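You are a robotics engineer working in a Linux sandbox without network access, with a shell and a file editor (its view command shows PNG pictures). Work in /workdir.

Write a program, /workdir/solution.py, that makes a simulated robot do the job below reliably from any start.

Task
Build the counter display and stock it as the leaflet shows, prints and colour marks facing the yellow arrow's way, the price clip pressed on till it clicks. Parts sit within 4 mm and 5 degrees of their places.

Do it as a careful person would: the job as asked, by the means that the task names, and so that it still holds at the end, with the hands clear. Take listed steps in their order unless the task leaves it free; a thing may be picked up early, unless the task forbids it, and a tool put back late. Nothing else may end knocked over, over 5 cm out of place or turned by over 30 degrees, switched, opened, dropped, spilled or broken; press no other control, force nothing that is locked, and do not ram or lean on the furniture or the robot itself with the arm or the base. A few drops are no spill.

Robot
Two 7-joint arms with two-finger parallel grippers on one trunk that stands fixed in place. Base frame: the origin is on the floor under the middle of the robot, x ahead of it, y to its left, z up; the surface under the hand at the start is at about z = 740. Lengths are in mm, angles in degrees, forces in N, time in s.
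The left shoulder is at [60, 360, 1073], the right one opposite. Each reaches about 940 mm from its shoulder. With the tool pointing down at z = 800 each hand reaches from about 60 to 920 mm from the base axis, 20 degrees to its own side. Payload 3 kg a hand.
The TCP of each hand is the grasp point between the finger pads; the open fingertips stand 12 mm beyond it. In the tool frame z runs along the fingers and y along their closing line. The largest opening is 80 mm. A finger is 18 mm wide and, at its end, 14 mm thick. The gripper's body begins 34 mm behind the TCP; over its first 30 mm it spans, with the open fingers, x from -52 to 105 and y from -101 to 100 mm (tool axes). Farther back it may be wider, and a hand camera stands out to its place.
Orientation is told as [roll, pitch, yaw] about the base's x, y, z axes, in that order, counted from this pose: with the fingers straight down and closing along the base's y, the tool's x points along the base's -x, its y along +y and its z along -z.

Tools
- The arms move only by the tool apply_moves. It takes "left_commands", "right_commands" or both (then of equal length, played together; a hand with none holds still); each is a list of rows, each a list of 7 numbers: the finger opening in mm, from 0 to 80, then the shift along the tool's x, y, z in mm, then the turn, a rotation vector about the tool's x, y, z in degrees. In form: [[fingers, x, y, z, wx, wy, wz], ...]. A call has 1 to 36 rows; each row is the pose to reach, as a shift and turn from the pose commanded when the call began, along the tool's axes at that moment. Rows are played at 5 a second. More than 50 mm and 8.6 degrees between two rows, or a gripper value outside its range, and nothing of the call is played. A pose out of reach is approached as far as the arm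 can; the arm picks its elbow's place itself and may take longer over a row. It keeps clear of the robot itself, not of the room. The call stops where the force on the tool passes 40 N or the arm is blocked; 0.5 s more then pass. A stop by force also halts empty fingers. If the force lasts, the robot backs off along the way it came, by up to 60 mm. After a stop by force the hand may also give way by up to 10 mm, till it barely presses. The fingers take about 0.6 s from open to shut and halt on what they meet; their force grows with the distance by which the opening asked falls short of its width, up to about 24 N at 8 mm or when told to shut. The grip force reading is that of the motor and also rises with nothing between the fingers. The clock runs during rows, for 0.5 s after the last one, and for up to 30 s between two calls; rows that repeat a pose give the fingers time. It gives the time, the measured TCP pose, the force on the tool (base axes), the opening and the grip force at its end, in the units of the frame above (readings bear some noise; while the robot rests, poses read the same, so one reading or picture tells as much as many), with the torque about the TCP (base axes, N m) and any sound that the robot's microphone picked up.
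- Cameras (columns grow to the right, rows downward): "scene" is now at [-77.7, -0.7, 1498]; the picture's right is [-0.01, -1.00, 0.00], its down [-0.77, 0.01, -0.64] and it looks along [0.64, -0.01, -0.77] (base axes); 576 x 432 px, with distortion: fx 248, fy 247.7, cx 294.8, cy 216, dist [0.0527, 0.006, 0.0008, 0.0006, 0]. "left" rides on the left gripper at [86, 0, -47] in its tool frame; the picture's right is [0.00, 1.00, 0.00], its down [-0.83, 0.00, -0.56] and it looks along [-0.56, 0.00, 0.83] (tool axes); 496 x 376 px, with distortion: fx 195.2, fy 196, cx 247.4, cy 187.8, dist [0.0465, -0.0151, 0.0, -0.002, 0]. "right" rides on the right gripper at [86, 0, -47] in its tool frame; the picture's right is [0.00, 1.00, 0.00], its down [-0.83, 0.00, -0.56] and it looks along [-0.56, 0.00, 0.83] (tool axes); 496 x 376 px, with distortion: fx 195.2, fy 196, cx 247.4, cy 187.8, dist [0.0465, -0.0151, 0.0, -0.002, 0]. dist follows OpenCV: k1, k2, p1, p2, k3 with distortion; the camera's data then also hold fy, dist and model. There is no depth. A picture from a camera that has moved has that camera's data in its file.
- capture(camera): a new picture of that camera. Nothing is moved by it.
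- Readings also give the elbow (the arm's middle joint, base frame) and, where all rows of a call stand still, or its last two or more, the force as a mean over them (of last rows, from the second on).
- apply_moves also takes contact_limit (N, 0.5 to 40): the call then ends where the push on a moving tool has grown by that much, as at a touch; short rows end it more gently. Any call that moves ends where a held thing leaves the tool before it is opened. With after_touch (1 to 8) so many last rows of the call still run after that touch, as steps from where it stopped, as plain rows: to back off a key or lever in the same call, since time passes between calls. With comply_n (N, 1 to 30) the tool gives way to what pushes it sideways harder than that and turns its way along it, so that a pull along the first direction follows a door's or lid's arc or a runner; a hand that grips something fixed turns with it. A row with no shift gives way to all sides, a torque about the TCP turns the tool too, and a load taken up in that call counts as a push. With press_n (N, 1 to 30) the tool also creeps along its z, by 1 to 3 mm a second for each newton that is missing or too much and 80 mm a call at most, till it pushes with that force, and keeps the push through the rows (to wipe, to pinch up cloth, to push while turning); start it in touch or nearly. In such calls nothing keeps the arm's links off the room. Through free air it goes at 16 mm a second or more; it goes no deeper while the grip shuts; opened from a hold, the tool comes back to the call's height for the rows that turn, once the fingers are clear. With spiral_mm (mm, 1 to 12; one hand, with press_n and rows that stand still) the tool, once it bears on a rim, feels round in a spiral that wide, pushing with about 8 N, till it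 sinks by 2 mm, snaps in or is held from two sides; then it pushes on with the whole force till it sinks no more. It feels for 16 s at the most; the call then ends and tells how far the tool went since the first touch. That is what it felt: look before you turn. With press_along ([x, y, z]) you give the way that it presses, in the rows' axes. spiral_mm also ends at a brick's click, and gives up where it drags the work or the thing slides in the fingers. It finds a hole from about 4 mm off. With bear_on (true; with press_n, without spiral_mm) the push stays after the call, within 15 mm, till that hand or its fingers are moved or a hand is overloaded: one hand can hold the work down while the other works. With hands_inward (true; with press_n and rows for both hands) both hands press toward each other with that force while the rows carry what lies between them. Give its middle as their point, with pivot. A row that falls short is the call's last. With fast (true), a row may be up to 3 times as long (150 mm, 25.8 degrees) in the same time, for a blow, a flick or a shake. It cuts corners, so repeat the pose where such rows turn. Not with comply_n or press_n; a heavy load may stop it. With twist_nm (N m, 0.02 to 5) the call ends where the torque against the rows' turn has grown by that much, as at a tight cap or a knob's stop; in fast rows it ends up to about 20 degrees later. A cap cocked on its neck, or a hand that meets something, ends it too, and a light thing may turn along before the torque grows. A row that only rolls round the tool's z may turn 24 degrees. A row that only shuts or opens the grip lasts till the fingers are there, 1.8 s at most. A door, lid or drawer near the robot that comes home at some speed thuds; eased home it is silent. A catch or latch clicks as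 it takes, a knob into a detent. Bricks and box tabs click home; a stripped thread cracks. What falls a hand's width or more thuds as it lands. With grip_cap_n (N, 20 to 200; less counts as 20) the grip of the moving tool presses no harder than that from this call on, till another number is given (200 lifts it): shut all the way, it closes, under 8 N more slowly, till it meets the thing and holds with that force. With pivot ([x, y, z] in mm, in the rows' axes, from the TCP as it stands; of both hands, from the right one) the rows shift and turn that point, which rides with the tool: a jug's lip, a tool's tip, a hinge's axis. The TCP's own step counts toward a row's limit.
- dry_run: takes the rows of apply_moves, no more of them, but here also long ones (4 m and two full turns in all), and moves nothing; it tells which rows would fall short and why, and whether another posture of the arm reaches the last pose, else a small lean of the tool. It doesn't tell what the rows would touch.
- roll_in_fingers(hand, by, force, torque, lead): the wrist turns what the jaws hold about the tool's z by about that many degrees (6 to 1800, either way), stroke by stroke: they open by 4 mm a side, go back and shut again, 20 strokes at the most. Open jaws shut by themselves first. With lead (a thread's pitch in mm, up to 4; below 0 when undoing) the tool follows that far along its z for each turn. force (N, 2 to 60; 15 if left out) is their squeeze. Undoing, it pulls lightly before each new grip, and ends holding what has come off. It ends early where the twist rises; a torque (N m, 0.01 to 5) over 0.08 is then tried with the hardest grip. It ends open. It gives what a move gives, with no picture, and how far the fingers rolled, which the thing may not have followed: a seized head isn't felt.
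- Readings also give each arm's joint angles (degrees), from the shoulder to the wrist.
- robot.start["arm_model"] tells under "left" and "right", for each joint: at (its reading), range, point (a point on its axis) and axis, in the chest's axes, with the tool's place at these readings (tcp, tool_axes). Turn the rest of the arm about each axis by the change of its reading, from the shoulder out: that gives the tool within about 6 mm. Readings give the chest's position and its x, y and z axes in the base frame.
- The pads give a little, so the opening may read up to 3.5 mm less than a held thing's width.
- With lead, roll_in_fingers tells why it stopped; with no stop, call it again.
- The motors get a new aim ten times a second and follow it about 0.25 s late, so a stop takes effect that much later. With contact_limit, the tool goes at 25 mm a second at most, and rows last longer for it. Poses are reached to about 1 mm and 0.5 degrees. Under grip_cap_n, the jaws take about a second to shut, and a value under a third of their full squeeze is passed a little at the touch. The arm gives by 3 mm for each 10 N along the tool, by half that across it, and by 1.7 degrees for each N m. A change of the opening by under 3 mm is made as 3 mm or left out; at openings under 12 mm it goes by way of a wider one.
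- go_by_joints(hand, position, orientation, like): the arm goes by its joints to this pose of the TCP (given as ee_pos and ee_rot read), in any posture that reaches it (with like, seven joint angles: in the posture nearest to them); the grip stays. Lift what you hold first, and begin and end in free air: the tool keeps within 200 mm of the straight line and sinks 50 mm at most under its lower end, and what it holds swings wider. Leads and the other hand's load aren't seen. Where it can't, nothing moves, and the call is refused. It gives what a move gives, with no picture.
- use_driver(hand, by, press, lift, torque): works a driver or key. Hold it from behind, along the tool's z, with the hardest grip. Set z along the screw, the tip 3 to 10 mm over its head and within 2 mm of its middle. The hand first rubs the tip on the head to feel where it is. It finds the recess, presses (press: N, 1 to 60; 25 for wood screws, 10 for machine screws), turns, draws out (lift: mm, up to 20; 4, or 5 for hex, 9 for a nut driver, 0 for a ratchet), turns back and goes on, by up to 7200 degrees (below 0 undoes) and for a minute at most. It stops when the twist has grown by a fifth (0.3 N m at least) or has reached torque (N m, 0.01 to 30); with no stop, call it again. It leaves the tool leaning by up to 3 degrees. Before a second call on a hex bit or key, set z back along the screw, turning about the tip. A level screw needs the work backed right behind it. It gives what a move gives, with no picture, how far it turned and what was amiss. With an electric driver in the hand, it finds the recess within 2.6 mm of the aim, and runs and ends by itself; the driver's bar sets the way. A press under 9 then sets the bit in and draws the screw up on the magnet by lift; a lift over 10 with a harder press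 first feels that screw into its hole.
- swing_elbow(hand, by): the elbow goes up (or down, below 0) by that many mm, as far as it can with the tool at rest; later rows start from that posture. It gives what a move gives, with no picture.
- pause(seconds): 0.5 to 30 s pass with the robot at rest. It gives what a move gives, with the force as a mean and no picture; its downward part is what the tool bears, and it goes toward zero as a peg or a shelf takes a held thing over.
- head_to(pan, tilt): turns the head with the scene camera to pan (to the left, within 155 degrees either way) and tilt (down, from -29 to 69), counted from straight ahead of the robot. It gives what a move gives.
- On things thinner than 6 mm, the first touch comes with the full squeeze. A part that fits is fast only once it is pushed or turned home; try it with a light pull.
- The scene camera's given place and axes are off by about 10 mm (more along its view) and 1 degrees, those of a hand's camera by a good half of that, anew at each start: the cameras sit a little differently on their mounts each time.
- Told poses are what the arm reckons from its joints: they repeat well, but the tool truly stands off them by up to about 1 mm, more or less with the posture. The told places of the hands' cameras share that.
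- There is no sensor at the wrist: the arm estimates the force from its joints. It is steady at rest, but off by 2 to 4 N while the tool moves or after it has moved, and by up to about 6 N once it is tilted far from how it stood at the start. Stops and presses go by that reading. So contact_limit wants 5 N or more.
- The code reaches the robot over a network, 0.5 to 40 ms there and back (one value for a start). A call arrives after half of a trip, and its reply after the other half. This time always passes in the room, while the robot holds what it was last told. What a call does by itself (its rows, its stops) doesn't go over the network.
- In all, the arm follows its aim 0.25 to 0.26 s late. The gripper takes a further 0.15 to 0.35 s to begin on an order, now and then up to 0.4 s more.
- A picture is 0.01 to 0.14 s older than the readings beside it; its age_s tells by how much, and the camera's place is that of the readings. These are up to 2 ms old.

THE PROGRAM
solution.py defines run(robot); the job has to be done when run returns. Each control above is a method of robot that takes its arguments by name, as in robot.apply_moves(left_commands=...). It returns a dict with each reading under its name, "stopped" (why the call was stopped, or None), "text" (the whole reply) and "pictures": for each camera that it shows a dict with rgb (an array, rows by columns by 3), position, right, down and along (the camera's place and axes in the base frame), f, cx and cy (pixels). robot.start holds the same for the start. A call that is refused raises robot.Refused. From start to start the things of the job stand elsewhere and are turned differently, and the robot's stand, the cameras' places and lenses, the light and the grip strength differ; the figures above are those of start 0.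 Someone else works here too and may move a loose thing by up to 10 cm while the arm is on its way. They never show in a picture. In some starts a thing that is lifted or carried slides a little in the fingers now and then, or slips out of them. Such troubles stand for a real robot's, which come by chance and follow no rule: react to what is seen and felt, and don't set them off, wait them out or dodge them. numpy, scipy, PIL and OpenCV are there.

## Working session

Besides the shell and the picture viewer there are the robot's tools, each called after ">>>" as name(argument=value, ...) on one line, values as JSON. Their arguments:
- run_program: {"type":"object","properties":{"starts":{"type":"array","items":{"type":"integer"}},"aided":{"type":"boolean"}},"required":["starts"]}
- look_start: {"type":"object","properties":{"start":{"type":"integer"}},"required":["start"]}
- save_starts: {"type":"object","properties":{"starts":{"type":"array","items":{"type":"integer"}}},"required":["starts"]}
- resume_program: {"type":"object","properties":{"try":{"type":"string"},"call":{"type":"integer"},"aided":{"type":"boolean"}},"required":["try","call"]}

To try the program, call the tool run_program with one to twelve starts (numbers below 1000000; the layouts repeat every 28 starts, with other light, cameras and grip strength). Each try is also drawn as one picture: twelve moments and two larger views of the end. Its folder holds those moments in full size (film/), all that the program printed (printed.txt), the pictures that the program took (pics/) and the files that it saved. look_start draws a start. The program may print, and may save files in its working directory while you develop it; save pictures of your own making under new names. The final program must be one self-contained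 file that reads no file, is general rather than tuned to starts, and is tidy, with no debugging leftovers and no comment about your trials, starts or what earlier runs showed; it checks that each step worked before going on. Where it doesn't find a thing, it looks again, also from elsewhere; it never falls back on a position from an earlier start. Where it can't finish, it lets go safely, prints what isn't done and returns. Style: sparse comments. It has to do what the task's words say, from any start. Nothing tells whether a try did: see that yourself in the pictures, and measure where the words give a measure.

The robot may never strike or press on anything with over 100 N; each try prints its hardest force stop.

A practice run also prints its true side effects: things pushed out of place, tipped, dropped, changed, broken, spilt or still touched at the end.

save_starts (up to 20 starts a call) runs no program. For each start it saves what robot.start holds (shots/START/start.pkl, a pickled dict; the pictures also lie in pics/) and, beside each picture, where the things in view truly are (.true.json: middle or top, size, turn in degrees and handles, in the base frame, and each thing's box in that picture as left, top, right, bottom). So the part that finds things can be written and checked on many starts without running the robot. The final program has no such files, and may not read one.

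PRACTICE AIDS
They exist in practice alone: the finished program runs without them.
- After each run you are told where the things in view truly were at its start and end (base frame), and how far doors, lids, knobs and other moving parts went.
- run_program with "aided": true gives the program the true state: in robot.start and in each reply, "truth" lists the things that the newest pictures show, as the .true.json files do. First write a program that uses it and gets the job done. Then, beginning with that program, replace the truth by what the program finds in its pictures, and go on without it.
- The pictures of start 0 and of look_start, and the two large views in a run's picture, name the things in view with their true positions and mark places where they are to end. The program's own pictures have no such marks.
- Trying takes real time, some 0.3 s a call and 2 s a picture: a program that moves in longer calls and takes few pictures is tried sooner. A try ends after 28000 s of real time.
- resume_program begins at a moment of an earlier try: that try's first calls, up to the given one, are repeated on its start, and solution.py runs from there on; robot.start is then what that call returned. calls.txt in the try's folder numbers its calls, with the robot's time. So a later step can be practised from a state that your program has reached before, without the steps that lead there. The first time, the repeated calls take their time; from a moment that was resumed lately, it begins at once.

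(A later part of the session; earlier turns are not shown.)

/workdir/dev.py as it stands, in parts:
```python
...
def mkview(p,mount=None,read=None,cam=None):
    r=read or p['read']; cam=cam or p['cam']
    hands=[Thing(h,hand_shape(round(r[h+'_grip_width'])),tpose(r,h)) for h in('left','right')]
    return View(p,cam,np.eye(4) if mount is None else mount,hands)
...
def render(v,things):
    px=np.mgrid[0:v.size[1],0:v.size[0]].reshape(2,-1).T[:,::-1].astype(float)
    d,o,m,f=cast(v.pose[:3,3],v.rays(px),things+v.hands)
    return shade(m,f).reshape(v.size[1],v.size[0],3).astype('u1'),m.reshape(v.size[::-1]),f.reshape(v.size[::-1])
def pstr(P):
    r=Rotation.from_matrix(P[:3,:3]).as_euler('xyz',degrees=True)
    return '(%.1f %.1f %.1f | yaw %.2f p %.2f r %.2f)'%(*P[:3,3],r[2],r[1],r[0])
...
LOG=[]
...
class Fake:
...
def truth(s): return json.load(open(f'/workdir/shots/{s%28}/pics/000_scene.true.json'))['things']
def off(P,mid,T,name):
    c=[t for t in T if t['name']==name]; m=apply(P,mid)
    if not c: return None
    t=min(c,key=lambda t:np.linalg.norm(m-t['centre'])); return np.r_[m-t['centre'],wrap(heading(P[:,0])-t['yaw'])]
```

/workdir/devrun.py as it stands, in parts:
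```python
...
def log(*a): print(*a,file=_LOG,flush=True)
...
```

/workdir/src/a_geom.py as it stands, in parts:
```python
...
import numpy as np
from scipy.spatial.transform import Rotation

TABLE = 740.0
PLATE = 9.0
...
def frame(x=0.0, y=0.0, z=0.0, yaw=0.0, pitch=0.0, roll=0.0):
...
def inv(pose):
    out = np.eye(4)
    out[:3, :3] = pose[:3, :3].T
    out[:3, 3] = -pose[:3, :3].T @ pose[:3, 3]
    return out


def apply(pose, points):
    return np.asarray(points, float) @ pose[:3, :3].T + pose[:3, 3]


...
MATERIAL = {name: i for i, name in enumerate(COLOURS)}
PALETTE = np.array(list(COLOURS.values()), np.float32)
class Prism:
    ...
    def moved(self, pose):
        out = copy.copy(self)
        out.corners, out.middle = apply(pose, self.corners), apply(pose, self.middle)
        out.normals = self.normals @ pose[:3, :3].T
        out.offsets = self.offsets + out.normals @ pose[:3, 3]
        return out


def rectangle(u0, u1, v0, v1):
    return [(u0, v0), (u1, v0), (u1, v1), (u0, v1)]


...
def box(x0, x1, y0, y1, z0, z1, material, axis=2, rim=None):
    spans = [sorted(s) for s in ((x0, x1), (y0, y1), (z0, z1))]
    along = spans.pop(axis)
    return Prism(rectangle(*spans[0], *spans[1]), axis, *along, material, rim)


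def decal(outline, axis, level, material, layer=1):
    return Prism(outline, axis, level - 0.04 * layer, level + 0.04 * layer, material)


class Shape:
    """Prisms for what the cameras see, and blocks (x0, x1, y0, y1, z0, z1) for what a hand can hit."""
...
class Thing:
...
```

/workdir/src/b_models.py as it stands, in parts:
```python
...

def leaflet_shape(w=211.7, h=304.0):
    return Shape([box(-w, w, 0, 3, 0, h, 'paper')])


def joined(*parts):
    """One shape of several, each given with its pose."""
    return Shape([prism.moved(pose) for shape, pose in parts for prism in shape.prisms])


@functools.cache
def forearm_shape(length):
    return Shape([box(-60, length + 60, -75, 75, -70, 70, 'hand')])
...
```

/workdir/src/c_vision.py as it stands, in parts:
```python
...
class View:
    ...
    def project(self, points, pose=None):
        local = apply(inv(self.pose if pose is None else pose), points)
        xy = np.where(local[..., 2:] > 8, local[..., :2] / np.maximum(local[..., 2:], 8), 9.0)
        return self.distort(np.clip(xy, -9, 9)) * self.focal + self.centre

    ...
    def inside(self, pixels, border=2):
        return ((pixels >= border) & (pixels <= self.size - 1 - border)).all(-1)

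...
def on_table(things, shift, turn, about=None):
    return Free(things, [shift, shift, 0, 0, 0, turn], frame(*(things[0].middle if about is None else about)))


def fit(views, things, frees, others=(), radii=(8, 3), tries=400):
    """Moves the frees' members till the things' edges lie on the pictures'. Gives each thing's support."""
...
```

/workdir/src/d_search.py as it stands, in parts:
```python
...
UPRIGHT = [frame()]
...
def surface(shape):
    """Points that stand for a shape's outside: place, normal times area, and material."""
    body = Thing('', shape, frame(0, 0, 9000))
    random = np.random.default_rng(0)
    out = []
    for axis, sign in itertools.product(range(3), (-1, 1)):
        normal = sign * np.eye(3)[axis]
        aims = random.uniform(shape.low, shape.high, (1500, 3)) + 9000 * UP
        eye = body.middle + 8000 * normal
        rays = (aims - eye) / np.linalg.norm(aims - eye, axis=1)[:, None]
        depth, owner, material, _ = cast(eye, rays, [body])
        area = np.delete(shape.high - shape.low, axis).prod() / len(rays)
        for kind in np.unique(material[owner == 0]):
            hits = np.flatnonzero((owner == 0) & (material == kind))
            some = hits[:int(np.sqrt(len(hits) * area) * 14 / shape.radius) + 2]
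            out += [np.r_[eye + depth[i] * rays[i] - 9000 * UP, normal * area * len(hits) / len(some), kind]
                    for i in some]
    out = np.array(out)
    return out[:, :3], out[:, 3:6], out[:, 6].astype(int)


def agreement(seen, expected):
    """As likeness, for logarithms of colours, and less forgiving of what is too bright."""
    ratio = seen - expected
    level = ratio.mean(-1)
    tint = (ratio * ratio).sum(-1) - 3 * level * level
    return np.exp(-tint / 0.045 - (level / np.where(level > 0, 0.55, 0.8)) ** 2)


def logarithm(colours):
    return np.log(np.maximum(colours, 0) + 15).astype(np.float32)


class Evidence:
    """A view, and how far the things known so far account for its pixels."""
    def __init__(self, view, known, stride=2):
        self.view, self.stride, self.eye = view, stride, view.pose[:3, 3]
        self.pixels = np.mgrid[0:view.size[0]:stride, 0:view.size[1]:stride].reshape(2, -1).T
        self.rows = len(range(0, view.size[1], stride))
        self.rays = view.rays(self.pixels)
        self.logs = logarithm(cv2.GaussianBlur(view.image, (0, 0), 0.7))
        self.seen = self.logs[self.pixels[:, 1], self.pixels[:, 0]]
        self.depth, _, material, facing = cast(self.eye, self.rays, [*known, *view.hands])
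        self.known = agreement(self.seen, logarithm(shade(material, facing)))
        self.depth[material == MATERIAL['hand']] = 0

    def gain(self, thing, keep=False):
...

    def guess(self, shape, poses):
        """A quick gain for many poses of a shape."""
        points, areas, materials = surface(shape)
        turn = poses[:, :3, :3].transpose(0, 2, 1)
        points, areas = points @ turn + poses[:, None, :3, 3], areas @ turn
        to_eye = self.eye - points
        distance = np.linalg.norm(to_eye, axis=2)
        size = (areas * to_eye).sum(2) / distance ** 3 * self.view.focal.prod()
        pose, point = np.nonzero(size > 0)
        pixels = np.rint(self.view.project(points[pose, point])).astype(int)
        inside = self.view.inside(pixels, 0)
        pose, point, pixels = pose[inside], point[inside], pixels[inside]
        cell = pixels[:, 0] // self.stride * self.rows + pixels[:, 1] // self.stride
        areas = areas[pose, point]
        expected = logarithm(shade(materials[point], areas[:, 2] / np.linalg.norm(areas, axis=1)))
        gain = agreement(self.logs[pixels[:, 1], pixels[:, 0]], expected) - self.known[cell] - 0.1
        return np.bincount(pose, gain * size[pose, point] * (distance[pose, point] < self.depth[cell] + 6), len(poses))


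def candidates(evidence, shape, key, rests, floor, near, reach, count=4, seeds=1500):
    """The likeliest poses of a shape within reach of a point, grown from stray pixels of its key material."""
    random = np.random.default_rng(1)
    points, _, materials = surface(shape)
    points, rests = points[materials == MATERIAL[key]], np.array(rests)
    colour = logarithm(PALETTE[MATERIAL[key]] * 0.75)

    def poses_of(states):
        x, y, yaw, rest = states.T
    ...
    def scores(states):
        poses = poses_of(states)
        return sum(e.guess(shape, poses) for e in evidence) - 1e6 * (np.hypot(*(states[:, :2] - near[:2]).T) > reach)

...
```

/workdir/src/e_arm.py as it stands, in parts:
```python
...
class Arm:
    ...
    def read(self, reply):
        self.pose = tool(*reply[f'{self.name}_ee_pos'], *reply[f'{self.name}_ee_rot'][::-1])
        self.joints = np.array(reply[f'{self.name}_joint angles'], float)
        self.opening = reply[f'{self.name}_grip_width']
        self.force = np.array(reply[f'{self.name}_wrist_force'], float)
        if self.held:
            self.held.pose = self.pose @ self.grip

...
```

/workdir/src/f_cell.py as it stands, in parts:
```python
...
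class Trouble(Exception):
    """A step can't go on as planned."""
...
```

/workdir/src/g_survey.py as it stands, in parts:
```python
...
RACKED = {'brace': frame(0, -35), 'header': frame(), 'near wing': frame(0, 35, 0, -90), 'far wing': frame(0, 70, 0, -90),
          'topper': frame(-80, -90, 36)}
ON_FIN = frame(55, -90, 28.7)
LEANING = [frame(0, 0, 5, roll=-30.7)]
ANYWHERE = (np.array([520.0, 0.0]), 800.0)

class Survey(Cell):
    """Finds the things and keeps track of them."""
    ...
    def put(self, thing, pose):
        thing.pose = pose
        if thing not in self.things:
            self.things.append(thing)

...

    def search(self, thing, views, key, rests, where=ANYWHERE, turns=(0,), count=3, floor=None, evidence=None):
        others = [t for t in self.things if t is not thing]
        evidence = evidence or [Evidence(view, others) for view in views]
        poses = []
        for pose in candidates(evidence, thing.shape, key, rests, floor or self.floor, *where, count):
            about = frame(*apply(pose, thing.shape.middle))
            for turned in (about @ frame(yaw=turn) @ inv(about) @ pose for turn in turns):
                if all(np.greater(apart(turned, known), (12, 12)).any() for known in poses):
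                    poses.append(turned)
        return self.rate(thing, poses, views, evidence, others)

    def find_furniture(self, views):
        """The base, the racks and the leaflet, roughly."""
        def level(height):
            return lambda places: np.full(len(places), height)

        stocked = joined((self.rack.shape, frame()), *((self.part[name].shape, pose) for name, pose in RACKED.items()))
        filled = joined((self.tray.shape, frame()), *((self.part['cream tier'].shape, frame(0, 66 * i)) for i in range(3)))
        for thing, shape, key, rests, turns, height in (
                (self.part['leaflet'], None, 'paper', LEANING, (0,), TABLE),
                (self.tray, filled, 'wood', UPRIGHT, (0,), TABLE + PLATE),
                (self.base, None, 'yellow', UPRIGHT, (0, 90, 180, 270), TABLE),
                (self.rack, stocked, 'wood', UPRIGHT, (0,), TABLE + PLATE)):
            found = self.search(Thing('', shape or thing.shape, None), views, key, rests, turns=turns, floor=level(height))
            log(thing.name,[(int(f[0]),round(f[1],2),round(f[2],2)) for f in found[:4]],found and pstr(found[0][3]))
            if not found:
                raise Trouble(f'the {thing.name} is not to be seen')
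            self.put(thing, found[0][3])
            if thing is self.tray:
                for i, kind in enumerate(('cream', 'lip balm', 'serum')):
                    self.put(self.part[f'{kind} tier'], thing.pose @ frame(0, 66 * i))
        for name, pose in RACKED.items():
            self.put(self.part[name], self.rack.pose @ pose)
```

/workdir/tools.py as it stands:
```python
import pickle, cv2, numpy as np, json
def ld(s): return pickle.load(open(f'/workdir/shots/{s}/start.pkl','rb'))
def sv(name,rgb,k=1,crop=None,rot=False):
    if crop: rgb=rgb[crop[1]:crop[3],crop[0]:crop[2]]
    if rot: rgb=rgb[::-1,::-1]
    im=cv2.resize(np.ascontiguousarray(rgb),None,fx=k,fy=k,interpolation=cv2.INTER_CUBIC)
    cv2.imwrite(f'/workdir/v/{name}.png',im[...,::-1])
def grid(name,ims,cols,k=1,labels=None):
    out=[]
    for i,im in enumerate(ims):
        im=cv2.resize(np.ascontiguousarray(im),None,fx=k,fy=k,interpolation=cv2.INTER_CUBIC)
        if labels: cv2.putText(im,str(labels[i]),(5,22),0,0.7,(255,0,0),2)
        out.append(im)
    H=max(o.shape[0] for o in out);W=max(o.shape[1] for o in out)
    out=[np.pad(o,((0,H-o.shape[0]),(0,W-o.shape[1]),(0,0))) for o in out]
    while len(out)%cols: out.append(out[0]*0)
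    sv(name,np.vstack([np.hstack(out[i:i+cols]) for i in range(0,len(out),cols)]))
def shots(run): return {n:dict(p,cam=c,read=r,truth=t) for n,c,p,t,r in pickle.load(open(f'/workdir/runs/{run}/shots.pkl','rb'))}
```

>>> run_program(starts=[3,6,10,17], aided=true)

```text
start 3: the program ran to its end; ended at 53 s after 47 calls; force stops 0; side effects: none; picture: runs/008_start3/film.png
truly, at the start (base frame, mm): display base middle [432.0, 21.0, 758.0], turned -89.0 degrees; stepped wing middle [416.0, 392.0, 849.0], turned -83.0 degrees; stepped wing middle [420.0, 358.0, 849.0], turned -83.0 degrees; back brace middle [427.0, 288.0, 777.0], turned 7.0 degrees; header card middle [423.0, 323.0, 799.0], turned 7.0 degrees; round topper middle [354.0, 224.0, 785.0], turned 7.0 degrees; lip balm tier middle [512.0, -260.0, 762.0], turned -90.0 degrees; lip balm carton middle [318.0, -260.0, 785.0], turned -90.0 degrees; lip balm carton middle [318.0, -148.0, 785.0], turned -90.0 degrees; lip balm carton middle [364.0, -460.0, 751.0], turned 173.0 degrees; serum tier middle [578.0, -260.0, 762.0], turned -90.0 degrees; serum bottle middle [318.0, -316.0, 788.0], turned -90.0 degrees; serum bottle middle [376.0, -293.0, 788.0], turned -90.0 degrees; serum bottle middle [318.0, -204.0, 788.0], turned -90.0 degrees; cream tier middle [446.0, -260.0, 762.0], turned -90.0 degrees; cream carton middle [289.0, -433.0, 782.0], turned 84.0 degrees
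truly, at the end (base frame, mm): display base middle [432.0, 21.0, 758.0], turned -89.0 degrees; stepped wing middle [416.0, 392.0, 849.0], turned -83.0 degrees; stepped wing middle [420.0, 358.0, 849.0], turned -83.0 degrees; back brace middle [427.0, 288.0, 777.0], turned 7.0 degrees; header card middle [423.0, 323.0, 799.0], turned 7.0 degrees; round topper middle [354.0, 224.0, 785.0], turned 7.0 degrees; lip balm tier middle [512.0, -260.0, 762.0], turned -90.0 degrees; lip balm carton middle [318.0, -260.0, 785.0], turned -90.0 degrees; lip balm carton middle [318.0, -148.0, 785.0], turned -90.0 degrees; lip balm carton middle [364.0, -460.0, 751.0], turned 173.0 degrees; serum tier middle [578.0, -260.0, 762.0], turned -90.0 degrees; serum bottle middle [318.0, -316.0, 788.0], turned -90.0 degrees; serum bottle middle [376.0, -293.0, 788.0], turned -90.0 degrees; serum bottle middle [318.0, -204.0, 788.0], turned -90.0 degrees; cream tier middle [446.0, -260.0, 762.0], turned -90.0 degrees; cream carton middle [289.0, -433.0, 782.0], turned 84.0 degrees

start 6: the program ran to its end; ended at 50 s after 45 calls; force stops 0; side effects: none; picture: runs/008_start6/film.png
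truly, at the start (base frame, mm): display base middle [553.0, 61.0, 758.0], turned -8.0 degrees; stepped wing middle [592.0, 404.0, 849.0], turned -89.0 degrees; stepped wing middle [593.0, 369.0, 849.0], turned -89.0 degrees; back brace middle [593.0, 299.0, 777.0], turned 1.0 degrees; header card middle [592.0, 334.0, 799.0], turned 1.0 degrees; round topper middle [513.0, 243.0, 785.0], turned 1.0 degrees; lip balm tier middle [653.0, -242.0, 762.0], turned -86.0 degrees; lip balm carton middle [460.0, -257.0, 785.0], turned -86.0 degrees; lip balm carton middle [451.0, -146.0, 785.0], turned -86.0 degrees; lip balm carton middle [443.0, -427.0, 776.0], turned -131.0 degrees; serum tier middle [735.0, -323.0, 762.0], turned 102.0 degrees; serum bottle middle [464.0, -313.0, 788.0], turned -86.0 degrees; serum bottle middle [520.0, -286.0, 788.0], turned -86.0 degrees; serum bottle middle [455.0, -201.0, 788.0], turned -86.0 degrees; cream tier middle [587.0, -247.0, 762.0], turned -86.0 degrees; cream carton middle [581.0, -461.0, 758.0], turned 77.0 degrees
truly, at the end (base frame, mm): display base middle [553.0, 61.0, 758.0], turned -8.0 degrees; stepped wing middle [592.0, 404.0, 849.0], turned -89.0 degrees; stepped wing middle [593.0, 369.0, 849.0], turned -89.0 degrees; back brace middle [593.0, 299.0, 777.0], turned 1.0 degrees; header card middle [592.0, 334.0, 799.0], turned 1.0 degrees; round topper middle [513.0, 243.0, 785.0], turned 1.0 degrees; lip balm tier middle [653.0, -242.0, 762.0], turned -86.0 degrees; lip balm carton middle [460.0, -257.0, 785.0], turned -86.0 degrees; lip balm carton middle [451.0, -146.0, 785.0], turned -86.0 degrees; lip balm carton middle [443.0, -427.0, 776.0], turned -131.0 degrees; serum tier middle [735.0, -323.0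, 762.0], turned 102.0 degrees; serum bottle middle [464.0, -313.0, 788.0], turned -86.0 degrees; serum bottle middle [520.0, -286.0, 788.0], turned -86.0 degrees; serum bottle middle [455.0, -201.0, 788.0], turned -86.0 degrees; cream tier middle [587.0, -247.0, 762.0], turned -86.0 degrees; cream carton middle [581.0, -461.0, 758.0], turned 77.0 degrees

start 10: the program ran to its end; ended at 48 s after 47 calls; force stops 0; side effects: none; picture: runs/008_start10/film.png
truly, at the start (base frame, mm): display base middle [400.0, 140.0, 758.0], turned -90.0 degrees; stepped wing middle [354.0, 520.0, 849.0], turned -80.0 degrees; stepped wing middle [360.0, 484.0, 849.0], turned -80.0 degrees; back brace middle [372.0, 415.0, 777.0], turned 10.0 degrees; header card middle [366.0, 450.0, 799.0], turned 10.0 degrees; round topper middle [302.0, 347.0, 785.0], turned 10.0 degrees; lip balm tier middle [469.0, -149.0, 762.0], turned -90.0 degrees; lip balm carton middle [275.0, -149.0, 785.0], turned -90.0 degrees; lip balm carton middle [275.0, -37.0, 785.0], turned -90.0 degrees; lip balm carton middle [234.0, -314.0, 776.0], turned -45.0 degrees; serum tier middle [535.0, -149.0, 762.0], turned -90.0 degrees; serum bottle middle [275.0, -205.0, 788.0], turned -90.0 degrees; serum bottle middle [333.0, -182.0, 788.0], turned -90.0 degrees; serum bottle middle [275.0, -93.0, 788.0], turned -90.0 degrees; cream tier middle [397.0, -122.0, 762.0], turned 94.0 degrees; cream carton middle [381.0, -334.0, 782.0], turned 160.0 degrees
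truly, at the end (base frame, mm): display base middle [400.0, 140.0, 758.0], turned -90.0 degrees; stepped wing middle [354.0, 520.0, 849.0], turned -80.0 degrees; stepped wing middle [360.0, 484.0, 849.0], turned -80.0 degrees; back brace middle [372.0, 415.0, 777.0], turned 10.0 degrees; header card middle [366.0, 450.0, 799.0], turned 10.0 degrees; round topper middle [302.0, 347.0, 785.0], turned 10.0 degrees; lip balm tier middle [469.0, -149.0, 762.0], turned -90.0 degrees; lip balm carton middle [275.0, -149.0, 785.0], turned -90.0 degrees; lip balm carton middle [275.0, -37.0, 785.0], turned -90.0 degrees; lip balm carton middle [234.0, -314.0, 776.0], turned -45.0 degrees; serum tier middle [535.0, -149.0, 762.0], turned -90.0 degrees; serum bottle middle [275.0, -205.0, 788.0], turned -90.0 degrees; serum bottle middle [333.0, -182.0, 788.0], turned -90.0 degrees; serum bottle middle [275.0, -93.0, 788.0], turned -90.0 degrees; cream tier middle [397.0, -122.0, 762.0], turned 94.0 degrees; cream carton middle [381.0, -334.0, 782.0], turned 160.0 degrees

start 17: the program ran to its end; ended at 52 s after 49 calls; force stops 0; side effects: none; picture: runs/008_start17/film.png
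truly, at the start (base frame, mm): display base middle [513.0, 35.0, 758.0], turned -88.0 degrees; stepped wing middle [474.0, 385.0, 849.0], turned -85.0 degrees; stepped wing middle [477.0, 350.0, 849.0], turned -85.0 degrees; back brace middle [482.0, 280.0, 777.0], turned 5.0 degrees; header card middle [480.0, 315.0, 799.0], turned 5.0 degrees; round topper middle [407.0, 218.0, 785.0], turned 5.0 degrees; lip balm tier middle [562.0, -249.0, 762.0], turned -89.0 degrees; lip balm carton middle [368.0, -252.0, 785.0], turned -89.0 degrees; lip balm carton middle [366.0, -140.0, 785.0], turned -89.0 degrees; lip balm carton middle [354.0, -428.0, 776.0], turned 91.0 degrees; serum tier middle [628.0, -247.0, 762.0], turned -89.0 degrees; serum bottle middle [369.0, -308.0, 788.0], turned -89.0 degrees; serum bottle middle [427.0, -284.0, 788.0], turned -89.0 degrees; serum bottle middle [367.0, -196.0, 788.0], turned -89.0 degrees; cream tier middle [496.0, -250.0, 762.0], turned -89.0 degrees; cream carton middle [426.0, -431.0, 782.0], turned 9.0 degrees
truly, at the end (base frame, mm): display base middle [513.0, 35.0, 758.0], turned -88.0 degrees; stepped wing middle [474.0, 385.0, 849.0], turned -85.0 degrees; stepped wing middle [477.0, 350.0, 849.0], turned -85.0 degrees; back brace middle [482.0, 280.0, 777.0], turned 5.0 degrees; header card middle [480.0, 315.0, 799.0], turned 5.0 degrees; round topper middle [407.0, 218.0, 785.0], turned 5.0 degrees; lip balm tier middle [562.0, -249.0, 762.0], turned -89.0 degrees; lip balm carton middle [368.0, -252.0, 785.0], turned -89.0 degrees; lip balm carton middle [366.0, -140.0, 785.0], turned -89.0 degrees; lip balm carton middle [354.0, -428.0, 776.0], turned 91.0 degrees; serum tier middle [628.0, -247.0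, 762.0], turned -89.0 degrees; serum bottle middle [369.0, -308.0, 788.0], turned -89.0 degrees; serum bottle middle [427.0, -284.0, 788.0], turned -89.0 degrees; serum bottle middle [367.0, -196.0, 788.0], turned -89.0 degrees; cream tier middle [496.0, -250.0, 762.0], turned -89.0 degrees; cream carton middle [426.0, -431.0, 782.0], turned 9.0 degrees
```

```bash
cd /workdir; grep -h '!!\|short\|limit' runs/008_start*/log.txt | cut -c1-200; cat >> dev.py <<'E'
def pics(run): return [pickle.load(open(f,'rb')) for f in sorted(glob.glob(f'/workdir/runs/{run}/p[0-9]*.pkl'))]
def pic(run,i): return pickle.load(open(f'/workdir/runs/{run}/p{i:03d}.pkl','rb'))
def show(run,idx,cols=4,k=.7,name='a'): grid(name,[pic(run,i)['rgb'][::-1,::-1] for i in idx],cols,k,labels=list(idx))
E
python -c "
from dev import *
show('008_start3',range(13),4,.75)"
```

```text
!! the right hand finds no place to look from
```

View /workdir/v/a.png

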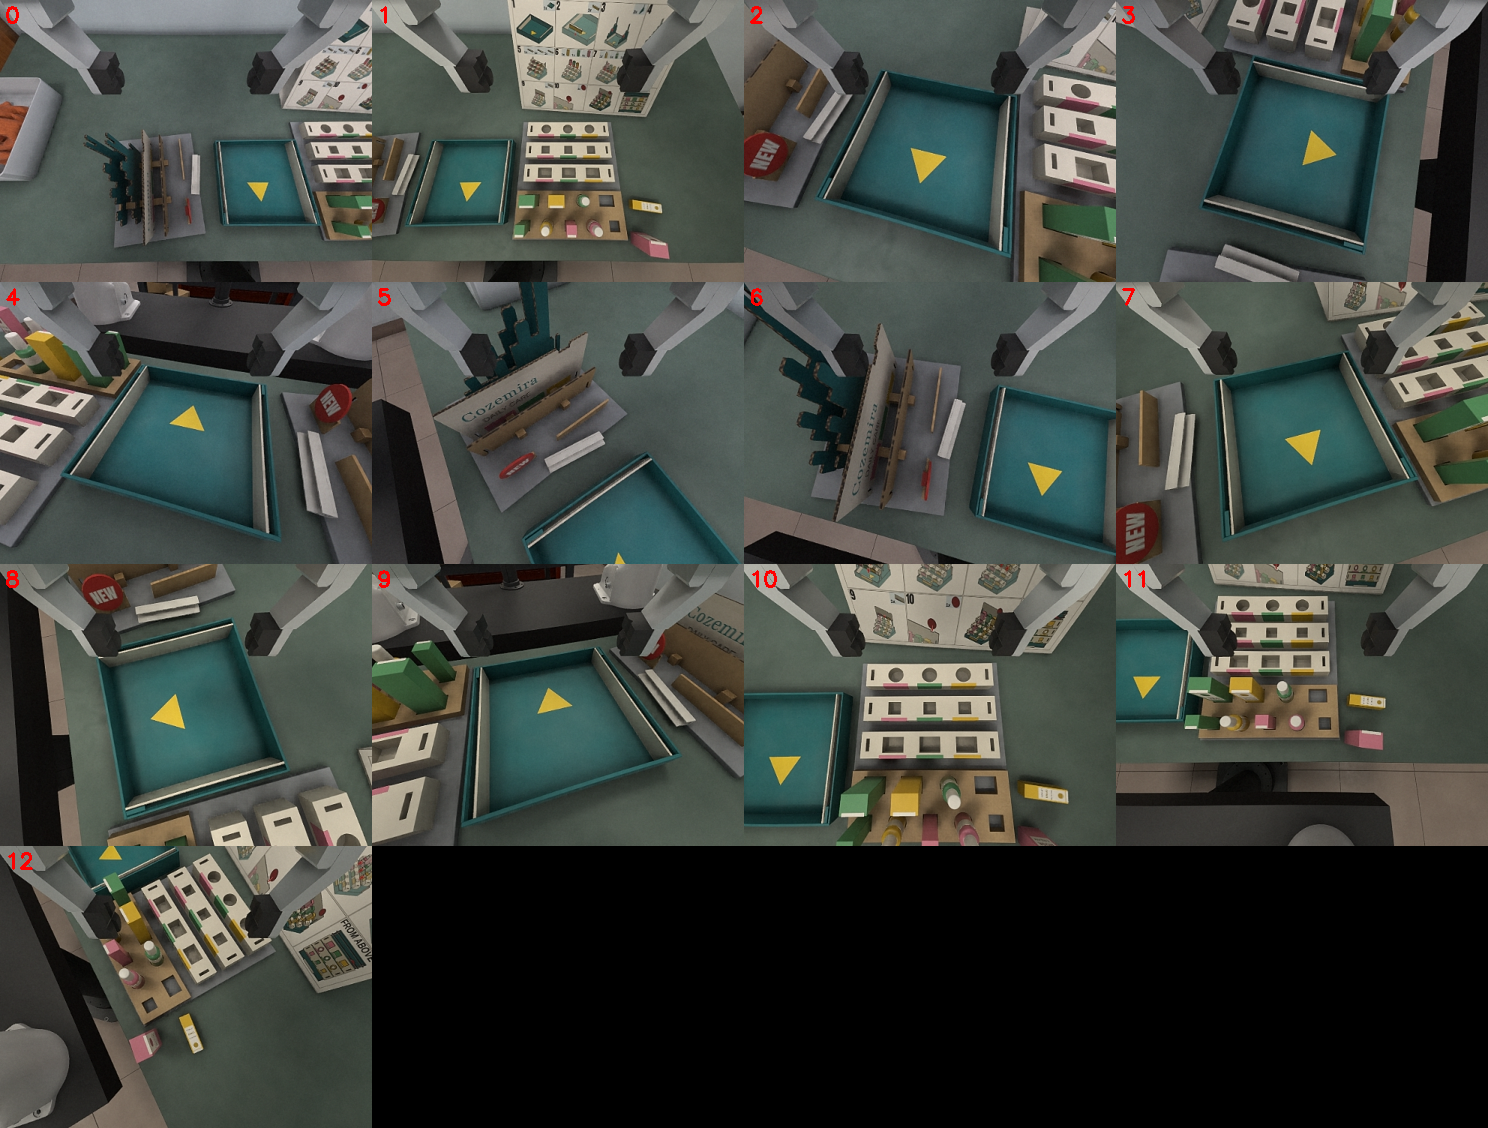

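```bash
cd /workdir; cat > t4.py <<'E'
from dev import *
ims=[]
for s in (3,6,10,17):
    st=ld(s); T=truth(s); t=time.time(); LOG.clear(); P=pics(f'008_start{s}')
    vs=[mkview(p) for p in P[:2]]
    S=Survey(Fake(st))
    try: S.find_furniture(vs)
    except Trouble as e: print(s,e); continue
    o=lambda n,m:np.round(off(S.part[n].pose,S.part[n].shape.middle,T,m)[[0,1,3]]).astype(int)
    print(s,o('base','display base'),o('header','header card'),o('lip balm tier','lip balm tier'),pstr(inv(S.tray.pose)@S.part['leaflet'].pose)[:30],'%.1f'%(time.time()-t))
    print('\n'.join(LOG).replace('np.float64',''))
    ims+=[np.clip(vs[1].image,0,255).astype('u1')[::-1,::-1],render(vs[1],S.things)[0][::-1,::-1]]
grid('a',ims,4,.75)
E
python t4.py
```

```text
3 [-5  1  0] [-6  1  0] [-5  1  0] (-143.6 126.5 -4.0 | yaw -56.5 2.0
leaflet [(14442, (0.29), (0.1)), (11845, (0.23), (0.1)), (7968, (0.14), (0.12))] (567.7 -115.8 745.0 | yaw -146.71 p 0.00 r -30.70)
tray [(11914, (0.36), (0.56)), (-3474, (-0.05), (0.05)), (-4795, (-0.07), (0.04))] (440.7 -259.0 749.0 | yaw -90.19 p 0.00 r 0.00)
base [(23275, (0.59), (0.55)), (21299, (0.55), (0.51)), (10077, (0.36), (0.21)), (10071, (0.36), (0.2))] (426.8 22.4 740.0 | yaw -89.35 p 0.00 r 0.00)
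rack [(10303, (0.2), (0.56)), (29, (0.05), (0.15)), (-234, (-0.14), (0.13))] (417.2 324.2 749.0 | yaw 6.85 p 0.00 r 0.00)
6 [2 0 0] [ -62 -597   -5] [-143  -89  -90] (134.7 -56.3 -4.0 | yaw 32.38  2.3
leaflet [(13569, (0.23), (0.08)), (11363, (0.22), (0.09)), (6404, (0.15), (0.09))] (366.9 -219.0 745.0 | yaw -143.50 p 0.00 r -30.70)
tray [(-689, (-0.13), (0.28)), (-2210, (-0.14), (0.09)), (-3104, (-0.2), (0.07))] (505.3 -265.5 749.0 | yaw -175.88 p 0.00 r 0.00)
base [(9704, (0.47), (0.19)), (8542, (0.44), (0.15)), (5483, (0.33), (0.09)), (5410, (0.34), (0.08))] (554.5 60.6 740.0 | yaw -8.24 p 0.00 r 0.00)
rack [(-281, (-0.14), (0.11)), (-1020, (-0.12), (0.08)), (-2409, (-0.17), (0.06))] (529.9 -262.9 749.0 | yaw -4.27 p 0.00 r 0.00)
10 [-2 -4  0] [-3 -7  0] [-4 -5  0] (-47.0 205.0 -4.0 | yaw -51.55 2.3
leaflet [(17098, (0.37), (0.12)), (17079, (0.34), (0.14)), (11252, (0.21), (0.08))] (603.7 -107.4 745.0 | yaw -141.63 p -0.00 r -30.70)
tray [(18115, (0.31), (0.41)), (7592, (0.18), (0.23)), (3261, (0.13), (0.11))] (398.7 -154.2 749.0 | yaw -90.07 p 0.00 r 0.00)
base [(21464, (0.6), (0.41)), (21130, (0.6), (0.39)), (19603, (0.56), (0.38)), (19535, (0.56), (0.37))] (397.7 135.8 740.0 | yaw -90.18 p 0.00 r 0.00)
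rack [(11385, (0.31), (0.52)), (698, (0.03), (0.19)), (-92, (-0.14), (0.18))] (363.2 443.0 749.0 | yaw 9.61 p 0.00 r 0.00)
17 [ 0 -6  0] [  -4 -582  155] [-10 -25 -31] (-125.6 -29.2 -4.0 | yaw -42.1 2.0
leaflet [(9688, (0.2), (0.13)), (7078, (0.15), (0.07)), (6771, (0.13), (0.09))] (533.7 -117.9 745.0 | yaw -162.58 p 0.00 r -30.70)
tray [(-2253, (-0.18), (0.06)), (-2442, (-0.32), (0.09)), (-4600, (-0.26), (0.06))] (495.3 -241.0 749.0 | yaw -120.44 p 0.00 r 0.00)
base [(11663, (0.48), (0.28)), (10743, (0.45), (0.26)), (6778, (0.35), (0.13)), (5921, (0.33), (0.1))] (512.8 28.6 740.0 | yaw -87.81 p 0.00 r 0.00)
rack [(-3, (0.14), (0.09)), (-44, (0.11), (0.08)), (-996, (-0.06), (0.09))] (476.0 -266.7 749.0 | yaw 159.65 p 0.00 r 0.00)
```

View /workdir/v/a.png

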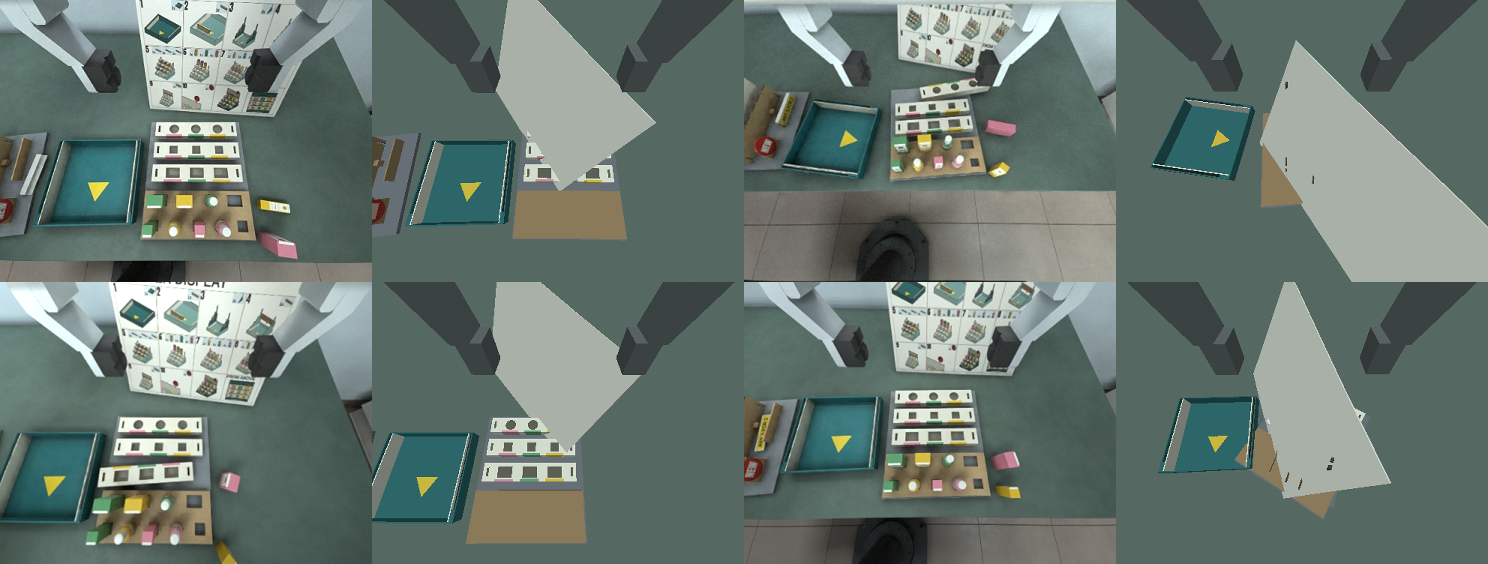

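```bash
cd /workdir; python - <<'E'
d=open('/workdir/src/d_search.py').read()
d=d.replace('''        self.depth[material == MATERIAL['hand']] = 0
''','''        hands = (material == MATERIAL['hand']).reshape(-1, self.rows).astype(np.uint8)
        self.depth[cv2.dilate(hands, np.ones((5, 5))).ravel() > 0] = 0
''')
d=d.replace("def guess(self, shape, poses):","def guess(self, shape, poses, doubt):").replace("- self.known[cell] - 0.1","- self.known[cell] - doubt")
d=d.replace("near, reach, count=4, seeds=1500):","near, reach, count=4, doubt=0.1, seeds=1500):").replace("e.guess(shape, poses)","e.guess(shape, poses, doubt)")
open('/workdir/src/d_search.py','w').write(d)
g=open('/workdir/src/g_survey.py').read()
g=g.replace("count=3, floor=None, evidence=None):","count=3, floor=None, evidence=None,\n               doubt=0.1):").replace("*where, count):","*where, count, doubt):")
i=g.index("        for thing, shape, key, rests, turns, height in (")
g=g[:i]+'''        for thing, shape, key, rests, turns, height, doubt in (
                (self.tray, filled, 'wood', UPRIGHT, (0,), TABLE + PLATE, 0.1),
                (self.base, None, 'yellow', UPRIGHT, (0, 90, 180, 270), TABLE, 0.1),
                (self.rack, stocked, 'wood', UPRIGHT, (0,), TABLE + PLATE, 0.1),
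                (self.part['leaflet'], None, 'paper', LEANING, (0,), TABLE, 0.4)):
            whole = Thing('', shape or thing.shape, None)
            found = [result for view in views
                     for result in self.search(whole, [view], key, rests, ANYWHERE, turns, 4, level(height), doubt=doubt)]
            found.sort(key=lambda f: -f[0] * f[2])
            log(thing.name,[(int(f[0]),round(f[1],2),round(f[2],2)) for f in found[:4]],found and pstr(found[0][3]))
            if not found:
                raise Trouble(f'the {thing.name} is not to be seen')
            self.put(thing, found[0][3])
            if thing is self.tray:
                for i, kind in enumerate(('cream', 'lip balm', 'serum')):
                    self.put(self.part[f'{kind} tier'], thing.pose @ frame(0, 66 * i))
            if thing is self.rack:
                for name, pose in RACKED.items():
                    self.put(self.part[name], self.rack.pose @ pose)
'''
open('/workdir/src/g_survey.py','w').write(g)
E
python t4.py
```

```text
3 [-5  1 -1] [-4  2  0] [-5  0  0] (16.5 170.5 -4.0 | yaw 16.02 p 2.6
tray [(15537, (0.45), (0.65)), (8792, (0.33), (0.64)), (5264, (0.2), (0.28)), (2253, (0.15), (0.13))] (441.3 -260.2 749.0 | yaw -89.99 p 0.00 r 0.00)
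base [(11425, (0.58), (0.55)), (11549, (0.61), (0.52)), (11065, (0.58), (0.51)), (10399, (0.54), (0.5))] (427.1 22.0 740.0 | yaw -89.59 p 0.00 r 0.00)
rack [(4072, (0.31), (0.78)), (314, (0.09), (0.17)), (9, (0.03), (0.17)), (-492, (0.04), (0.04))] (418.7 324.8 749.0 | yaw 6.59 p 0.00 r 0.00)
leaflet [(9495, (0.32), (0.14)), (4559, (0.24), (0.28)), (7506, (0.26), (0.16)), (8059, (0.27), (0.11))] (611.8 -276.7 745.0 | yaw -73.97 p -0.00 r -30.70)
6 [2 0 1] [ 2 -8 -1] [3 2 1] (-15.5 218.7 -4.0 | yaw -68.53 2.4
tray [(6399, (0.32), (0.33)), (5750, (0.28), (0.35)), (6060, (0.31), (0.31)), (379, (0.11), (0.09))] (590.0 -245.0 749.0 | yaw -85.45 p 0.00 r 0.00)
base [(6395, (0.53), (0.3)), (6388, (0.52), (0.3)), (5829, (0.48), (0.27)), (5829, (0.49), (0.27))] (555.0 60.7 740.0 | yaw -7.47 p 0.00 r 0.00)
rack [(3584, (0.36), (0.41)), (1026, (0.22), (0.08)), (609, (0.19), (0.07)), (175, (0.08), (0.07))] (593.9 325.7 749.0 | yaw 0.44 p 0.00 r 0.00)
leaflet [(6192, (0.43), (0.18)), (7975, (0.41), (0.11)), (3662, (0.37), (0.22)), (6506, (0.42), (0.08))] (806.8 -212.2 745.0 | yaw -153.98 p -0.00 r -30.70)
10 [-1 -3  0] [-3 -7  0] [-4 -4  0] (113.4 163.1 -4.0 | yaw -7.24  2.7
tray [(12680, (0.38), (0.48)), (10175, (0.3), (0.46)), (4489, (0.22), (0.25)), (4435, (0.17), (0.24))] (398.5 -152.0 749.0 | yaw -90.47 p 0.00 r 0.00)
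base [(11474, (0.62), (0.46)), (11495, (0.62), (0.46)), (10861, (0.6), (0.44)), (10849, (0.6), (0.44))] (398.8 136.7 740.0 | yaw -90.48 p 0.00 r 0.00)
rack [(11393, (0.31), (0.52)), (-662, (-0.2), (0.01)), (-295, (-0.01), (0.04)), (-211, (0.02), (0.06))] (363.2 443.0 749.0 | yaw 9.62 p 0.00 r 0.00)
leaflet [(10882, (0.33), (0.28)), (11650, (0.37), (0.23)), (13023, (0.44), (0.14)), (5757, (0.31), (0.23))] (560.7 -266.7 745.0 | yaw -97.70 p 0.00 r -30.70)
17 [-1  6  0] [-1  9  0] [-2  5  0] (48.5 169.4 -4.0 | yaw 20.08 p 2.7
tray [(14091, (0.46), (0.67)), (6892, (0.32), (0.47)), (4934, (0.21), (0.28)), (2441, (0.08), (0.37))] (494.5 -244.9 749.0 | yaw -89.01 p 0.00 r 0.00)
base [(8179, (0.53), (0.43)), (8169, (0.53), (0.43)), (7379, (0.49), (0.39)), (7372, (0.49), (0.39))] (511.5 40.7 740.0 | yaw -88.05 p 0.00 r 0.00)
rack [(3819, (0.35), (0.52)), (36, (-0.08), (0.44)), (61, (0.06), (0.09)), (-32, (-0.08), (0.0))] (478.5 324.4 749.0 | yaw 4.54 p 0.00 r 0.00)
leaflet [(7064, (0.27), (0.13)), (3943, (0.32), (0.19)), (7255, (0.29), (0.1)), (4296, (0.15), (0.09))] (664.7 -290.5 745.0 | yaw -68.93 p 0.00 r -30.70)
```

```bash
cd /workdir; python - <<'E'
d=open('/workdir/src/d_search.py').read()
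d=d.replace("def guess(self, shape, poses, doubt):","def guess(self, shape, poses):").replace("count=4, doubt=0.1, seeds","count=4, seeds").replace("e.guess(shape, poses, doubt)","e.guess(shape, poses)")
d=d.replace("        gain = agreement(self.logs[pixels[:, 1], pixels[:, 0]], expected) - self.known[cell] - doubt\n","""        usual = np.where(materials[point] == MATERIAL['table'], 0.6, self.known[cell] + 0.1)
        gain = agreement(self.logs[pixels[:, 1], pixels[:, 0]], expected) - usual
""")
open('/workdir/src/d_search.py','w').write(d)
b=open('/workdir/src/b_models.py').read()
b=b.replace('''def leaflet_shape(w=211.7, h=304.0):
    return Shape([box(-w, w, 0, 3, 0, h, 'paper')])
''','''def leaflet_shape(h=304.0, apron=False):
    sheet = box(-211.7, 211.7, 0, 3, 0, h, 'paper').moved(frame(0, 0, 5, roll=-30.7))
    if apron:
        return Shape([sheet, decal(rectangle(-260, 260, -40, 50), 2, 0, 'table')])
    return Shape([sheet], [(-215, 215, y, y + 200, y * 1.684, y * 1.684 + 26) for y in np.arange(0, 156, 12.0)])
''')
open('/workdir/src/b_models.py','w').write(b)
g=open('/workdir/src/g_survey.py').read()
g=g.replace("count=3, floor=None, evidence=None,\n               doubt=0.1):","count=3, floor=None, evidence=None):").replace("*where, count, doubt):","*where, count):")
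g=g.replace("LEANING = [frame(0, 0, 5, roll=-30.7)]\n","")
i=g.index("        for thing, shape, key, rests, turns, height, doubt in ("); j=g.index("            found.sort(")
g=g[:i]+'''        for thing, shape, key, turns, height in (
                (self.tray, filled, 'wood', (0,), TABLE + PLATE),
                (self.base, self.base.shape, 'yellow', (0, 90, 180, 270), TABLE),
                (self.rack, stocked, 'wood', (0,), TABLE + PLATE),
                (self.part['leaflet'], leaflet_shape(50, True), 'paper', (0,), TABLE)):
            found = [result for view in views for result in
                     self.search(Thing('', shape, None), [view], key, UPRIGHT, ANYWHERE, turns, 4, level(height))]
'''+g[j:]
open('/workdir/src/g_survey.py','w').write(g)
E
python t4.py | grep -v '^tray\|^base\|^rack'
```

```text
3 [-5  1 -1] [-4  2  0] [-5  0  0] (83.5 208.7 -9.0 | yaw 175.47  2.6
leaflet [(1025, (0.02), (0.64)), (1495, (0.18), (0.36)), (1033, (0.13), (0.3)), (940, (0.16), (0.17))] (650.0 -343.6 740.0 | yaw 85.48 p 0.00 r 0.00)
6 [2 0 1] [ 2 -8 -1] [3 2 1] (-164.9 -194.3 -9.0 | yaw 174. 2.5
leaflet [(1668, (0.15), (0.25)), (1381, (0.13), (0.18)), (1416, (0.13), (0.17)), (1280, (0.11), (0.16))] (383.2 -96.1 740.0 | yaw 89.47 p 0.00 r 0.00)
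10 [-1 -3  0] [-3 -7  0] [-4 -4  0] (116.1 235.6 -9.0 | yaw -7.70  2.7
leaflet [(1876, (0.22), (0.38)), (1666, (0.21), (0.36)), (1666, (0.22), (0.34)), (1107, (0.14), (0.25))] (633.2 -270.0 740.0 | yaw -98.17 p 0.00 r 0.00)
17 [-1  6  0] [-1  9  0] [-2  5  0] (21.7 244.8 -9.0 | yaw -4.15 p 2.5
leaflet [(1316, (0.2), (0.34)), (1169, (0.25), (0.13)), (320, (0.01), (0.44)), (213, (0.03), (0.28))] (739.6 -262.4 740.0 | yaw -93.15 p 0.00 r 0.00)
```

```bash
cd /workdir; python - <<'E'
d=open('/workdir/src/d_search.py').read()
d=d.replace("some = hits[:int(np.sqrt(len(hits) * area) * 14 / shape.radius) + 2]","some = spread_out(aims[hits] * (1 - abs(normal)), np.sqrt(len(hits) * area) * 14 / min(shape.radius, 130))\n            some = hits[some]")
d=d.replace('''@functools.cache
def surface''','''def spread_out(points, count):
    """The numbers of about so many points that stand for all of them."""
    middles = kmeans2(points, min(int(count) + 2, len(points)), minit='++', seed=0)[0]
    return np.linalg.norm(points - middles[:, None], axis=2).argmin(1)


@functools.cache
def surface''')
open('/workdir/src/d_search.py','w').write(d)
a=open('/workdir/src/a_geom.py').read()
a=a.replace("from scipy.spatial","from scipy.cluster.vq import kmeans2\nfrom scipy.spatial")
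open('/workdir/src/a_geom.py','w').write(a)
b=open('/workdir/src/b_models.py').read()
i=b.index('def leaflet_shape'); j=b.index('def joined')
b=b[:i]+'''def leaflet_shape():
    return Shape([box(-211.7, 211.7, 0, 3, 0, 304, 'paper').moved(frame(0, 0, 5, roll=-30.7))],
                 [(-215, 215, y, 200, y * 1.684, y * 1.684 + 26) for y in np.arange(0, 156, 12.0)])


'''+b[j:]
open('/workdir/src/b_models.py','w').write(b)
d=open('/workdir/src/d_search.py').read()
d=d.replace("""        usual = np.where(materials[point] == MATERIAL['table'], 0.6, self.known[cell] + 0.1)
        gain = agreement(self.logs[pixels[:, 1], pixels[:, 0]], expected) - usual
""","        gain = agreement(self.logs[pixels[:, 1], pixels[:, 0]], expected) - self.known[cell] - 0.1\n")
d=d.replace('''    def guess(''','''    def cells(self, pixels):
        pixels = np.clip(np.rint(pixels), 0, self.view.size - 1).astype(int) // self.stride
        return pixels[..., 0] * self.rows + pixels[..., 1]

    def guess(''').replace("        cell = pixels[:, 0] // self.stride * self.rows + pixels[:, 1] // self.stride\n","        cell = self.cells(pixels)\n")
open('/workdir/src/d_search.py','w').write(d)
g=open('/workdir/src/g_survey.py').read()
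g=g.replace(""",
                (self.part['leaflet'], leaflet_shape(50, True), 'paper', (0,), TABLE)):""","):")
g+='''        self.find_leaflet(views)

    def find_leaflet(self, views):
        """Its foot is a long line that faces the robot, with paper behind it and none before it or past its ends."""
        leaflet = self.part['leaflet']
        along = np.linspace(-200, 200, 13)
        paper = [(x, y, 5 + 1.684 * y) for x in along for y in (5, 40)]
        bare = [(x, -12, 0) for x in along] + [(x, y, 5 + 1.684 * y) for x in (-228, 228) for y in (5, 20, 40)]
        weights = np.r_[np.full(len(paper), 1 / len(paper)), np.full(len(bare), -1 / len(bare))]
        places = np.mgrid[500:1100:8, -700:700:16, TABLE:TABLE + 1].reshape(3, -1).T
        found = []
        for view in views:
            evidence = Evidence(view, self.things)
            pale = agreement(evidence.seen, logarithm(0.8 * PALETTE[MATERIAL['paper']])) * (evidence.known < 0.4)
            pale = np.where(evidence.depth > 0, pale, 0.3)
            for yaw in range(-129, -50, 3):
                pixels = view.project(places[:, None] + apply(frame(yaw=yaw), paper + bare))
                scores = np.where(view.inside(pixels), pale[evidence.cells(pixels)], 0.3) @ weights
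                found.append((scores.max(), view, frame(*places[scores.argmax()], yaw)))
        score, view, pose = max(found, key=lambda f: f[0])
        self.put(leaflet, pose)
        r=fit([view], [leaflet], [on_table([leaflet], 8, 2, pose[:3, 3])], self.things)
        log('leaflet',score,r[leaflet],pstr(leaflet.pose))
'''
open('/workdir/src/g_survey.py','w').write(g)
E
python t4.py 2>&1| cut -c1-170
```

```text
3 [-6  2  0] [-4  2  0] [-5  0  0] (54.8 206.7 -9.0 | yaw -4.49 p 3.7
tray [(15505, (0.45), (0.64)), (8818, (0.33), (0.64)), (7088, (0.25), (0.34)), (5852, (0.22), (0.28))] (441.3 -260.2 749.0 | yaw -89.99 p 0.00 r 0.00)
base [(11915, (0.61), (0.56)), (11384, (0.58), (0.54)), (11397, (0.58), (0.54)), (10919, (0.56), (0.52))] (426.5 22.8 740.0 | yaw -89.14 p 0.00 r 0.00)
rack [(4029, (0.31), (0.78)), (1081, (0.14), (0.28)), (452, (0.1), (0.24)), (141, (0.03), (0.19))] (418.7 324.8 749.0 | yaw 6.57 p 0.00 r 0.00)
leaflet 0.804901543226566 ((0.8733837922739743), 123) (648.0 -314.9 740.0 | yaw -94.48 p 0.00 r 0.00)
6 [2 0 1] [ 2 -8 -1] [3 2 1] (-36.0 280.2 -9.0 | yaw -17.64 3.9
tray [(6468, (0.32), (0.33)), (2682, (0.21), (0.23)), (2660, (0.16), (0.22)), (2789, (0.29), (0.07))] (590.0 -244.9 749.0 | yaw -85.44 p 0.00 r 0.00)
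base [(6360, (0.52), (0.29)), (5822, (0.48), (0.27)), (5237, (0.49), (0.21)), (5221, (0.49), (0.21))] (555.1 60.7 740.0 | yaw -7.43 p 0.00 r 0.00)
rack [(3584, (0.36), (0.4)), (863, (0.18), (0.15)), (866, (0.19), (0.13)), (59, (0.1), (0.08))] (594.1 325.7 749.0 | yaw 0.41 p 0.00 r 0.00)
leaflet 0.6427177813893372 ((0.4326353929858814), 96) (866.4 -186.8 740.0 | yaw -103.08 p 0.00 r 0.00)
10 [-1 -3  0] [-3 -7  0] [-4 -4  0] (89.0 239.6 -9.0 | yaw -7.55 p 4.1
tray [(12701, (0.38), (0.48)), (10172, (0.3), (0.46)), (7868, (0.27), (0.3)), (5473, (0.22), (0.21))] (398.5 -152.0 749.0 | yaw -90.47 p 0.00 r 0.00)
base [(11468, (0.62), (0.46)), (11463, (0.62), (0.46)), (11394, (0.62), (0.45)), (10801, (0.6), (0.44))] (398.8 136.7 740.0 | yaw -90.48 p 0.00 r 0.00)
rack [(11382, (0.31), (0.52)), (32, (0.04), (0.18)), (-31, (0.03), (0.16)), (-80, (-0.08), (0.12))] (363.2 443.0 749.0 | yaw 9.62 p 0.00 r 0.00)
leaflet 0.7564165443144648 ((0.8710620477784342), 91) (637.4 -243.0 740.0 | yaw -98.02 p 0.00 r 0.00)
17 [-1  6  0] [-1 10 -1] [-2  5  0] (78.5 240.8 -9.0 | yaw -4.14 p 3.8
tray [(14103, (0.46), (0.67)), (6887, (0.32), (0.47)), (4924, (0.21), (0.28)), (4341, (0.19), (0.27))] (494.5 -244.9 749.0 | yaw -89.01 p 0.00 r 0.00)
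base [(8186, (0.53), (0.44)), (8183, (0.53), (0.43)), (7573, (0.52), (0.41)), (7396, (0.49), (0.4))] (511.6 40.8 740.0 | yaw -88.03 p 0.00 r 0.00)
rack [(4105, (0.35), (0.62)), (602, (0.17), (0.17)), (347, (0.11), (0.14)), (29, (0.05), (0.09))] (478.9 324.6 749.0 | yaw 4.39 p 0.00 r 0.00)
leaflet 0.7312154452283176 ((0.908417680993216), 75) (736.6 -319.3 740.0 | yaw -93.14 p 0.00 r 0.00)
```

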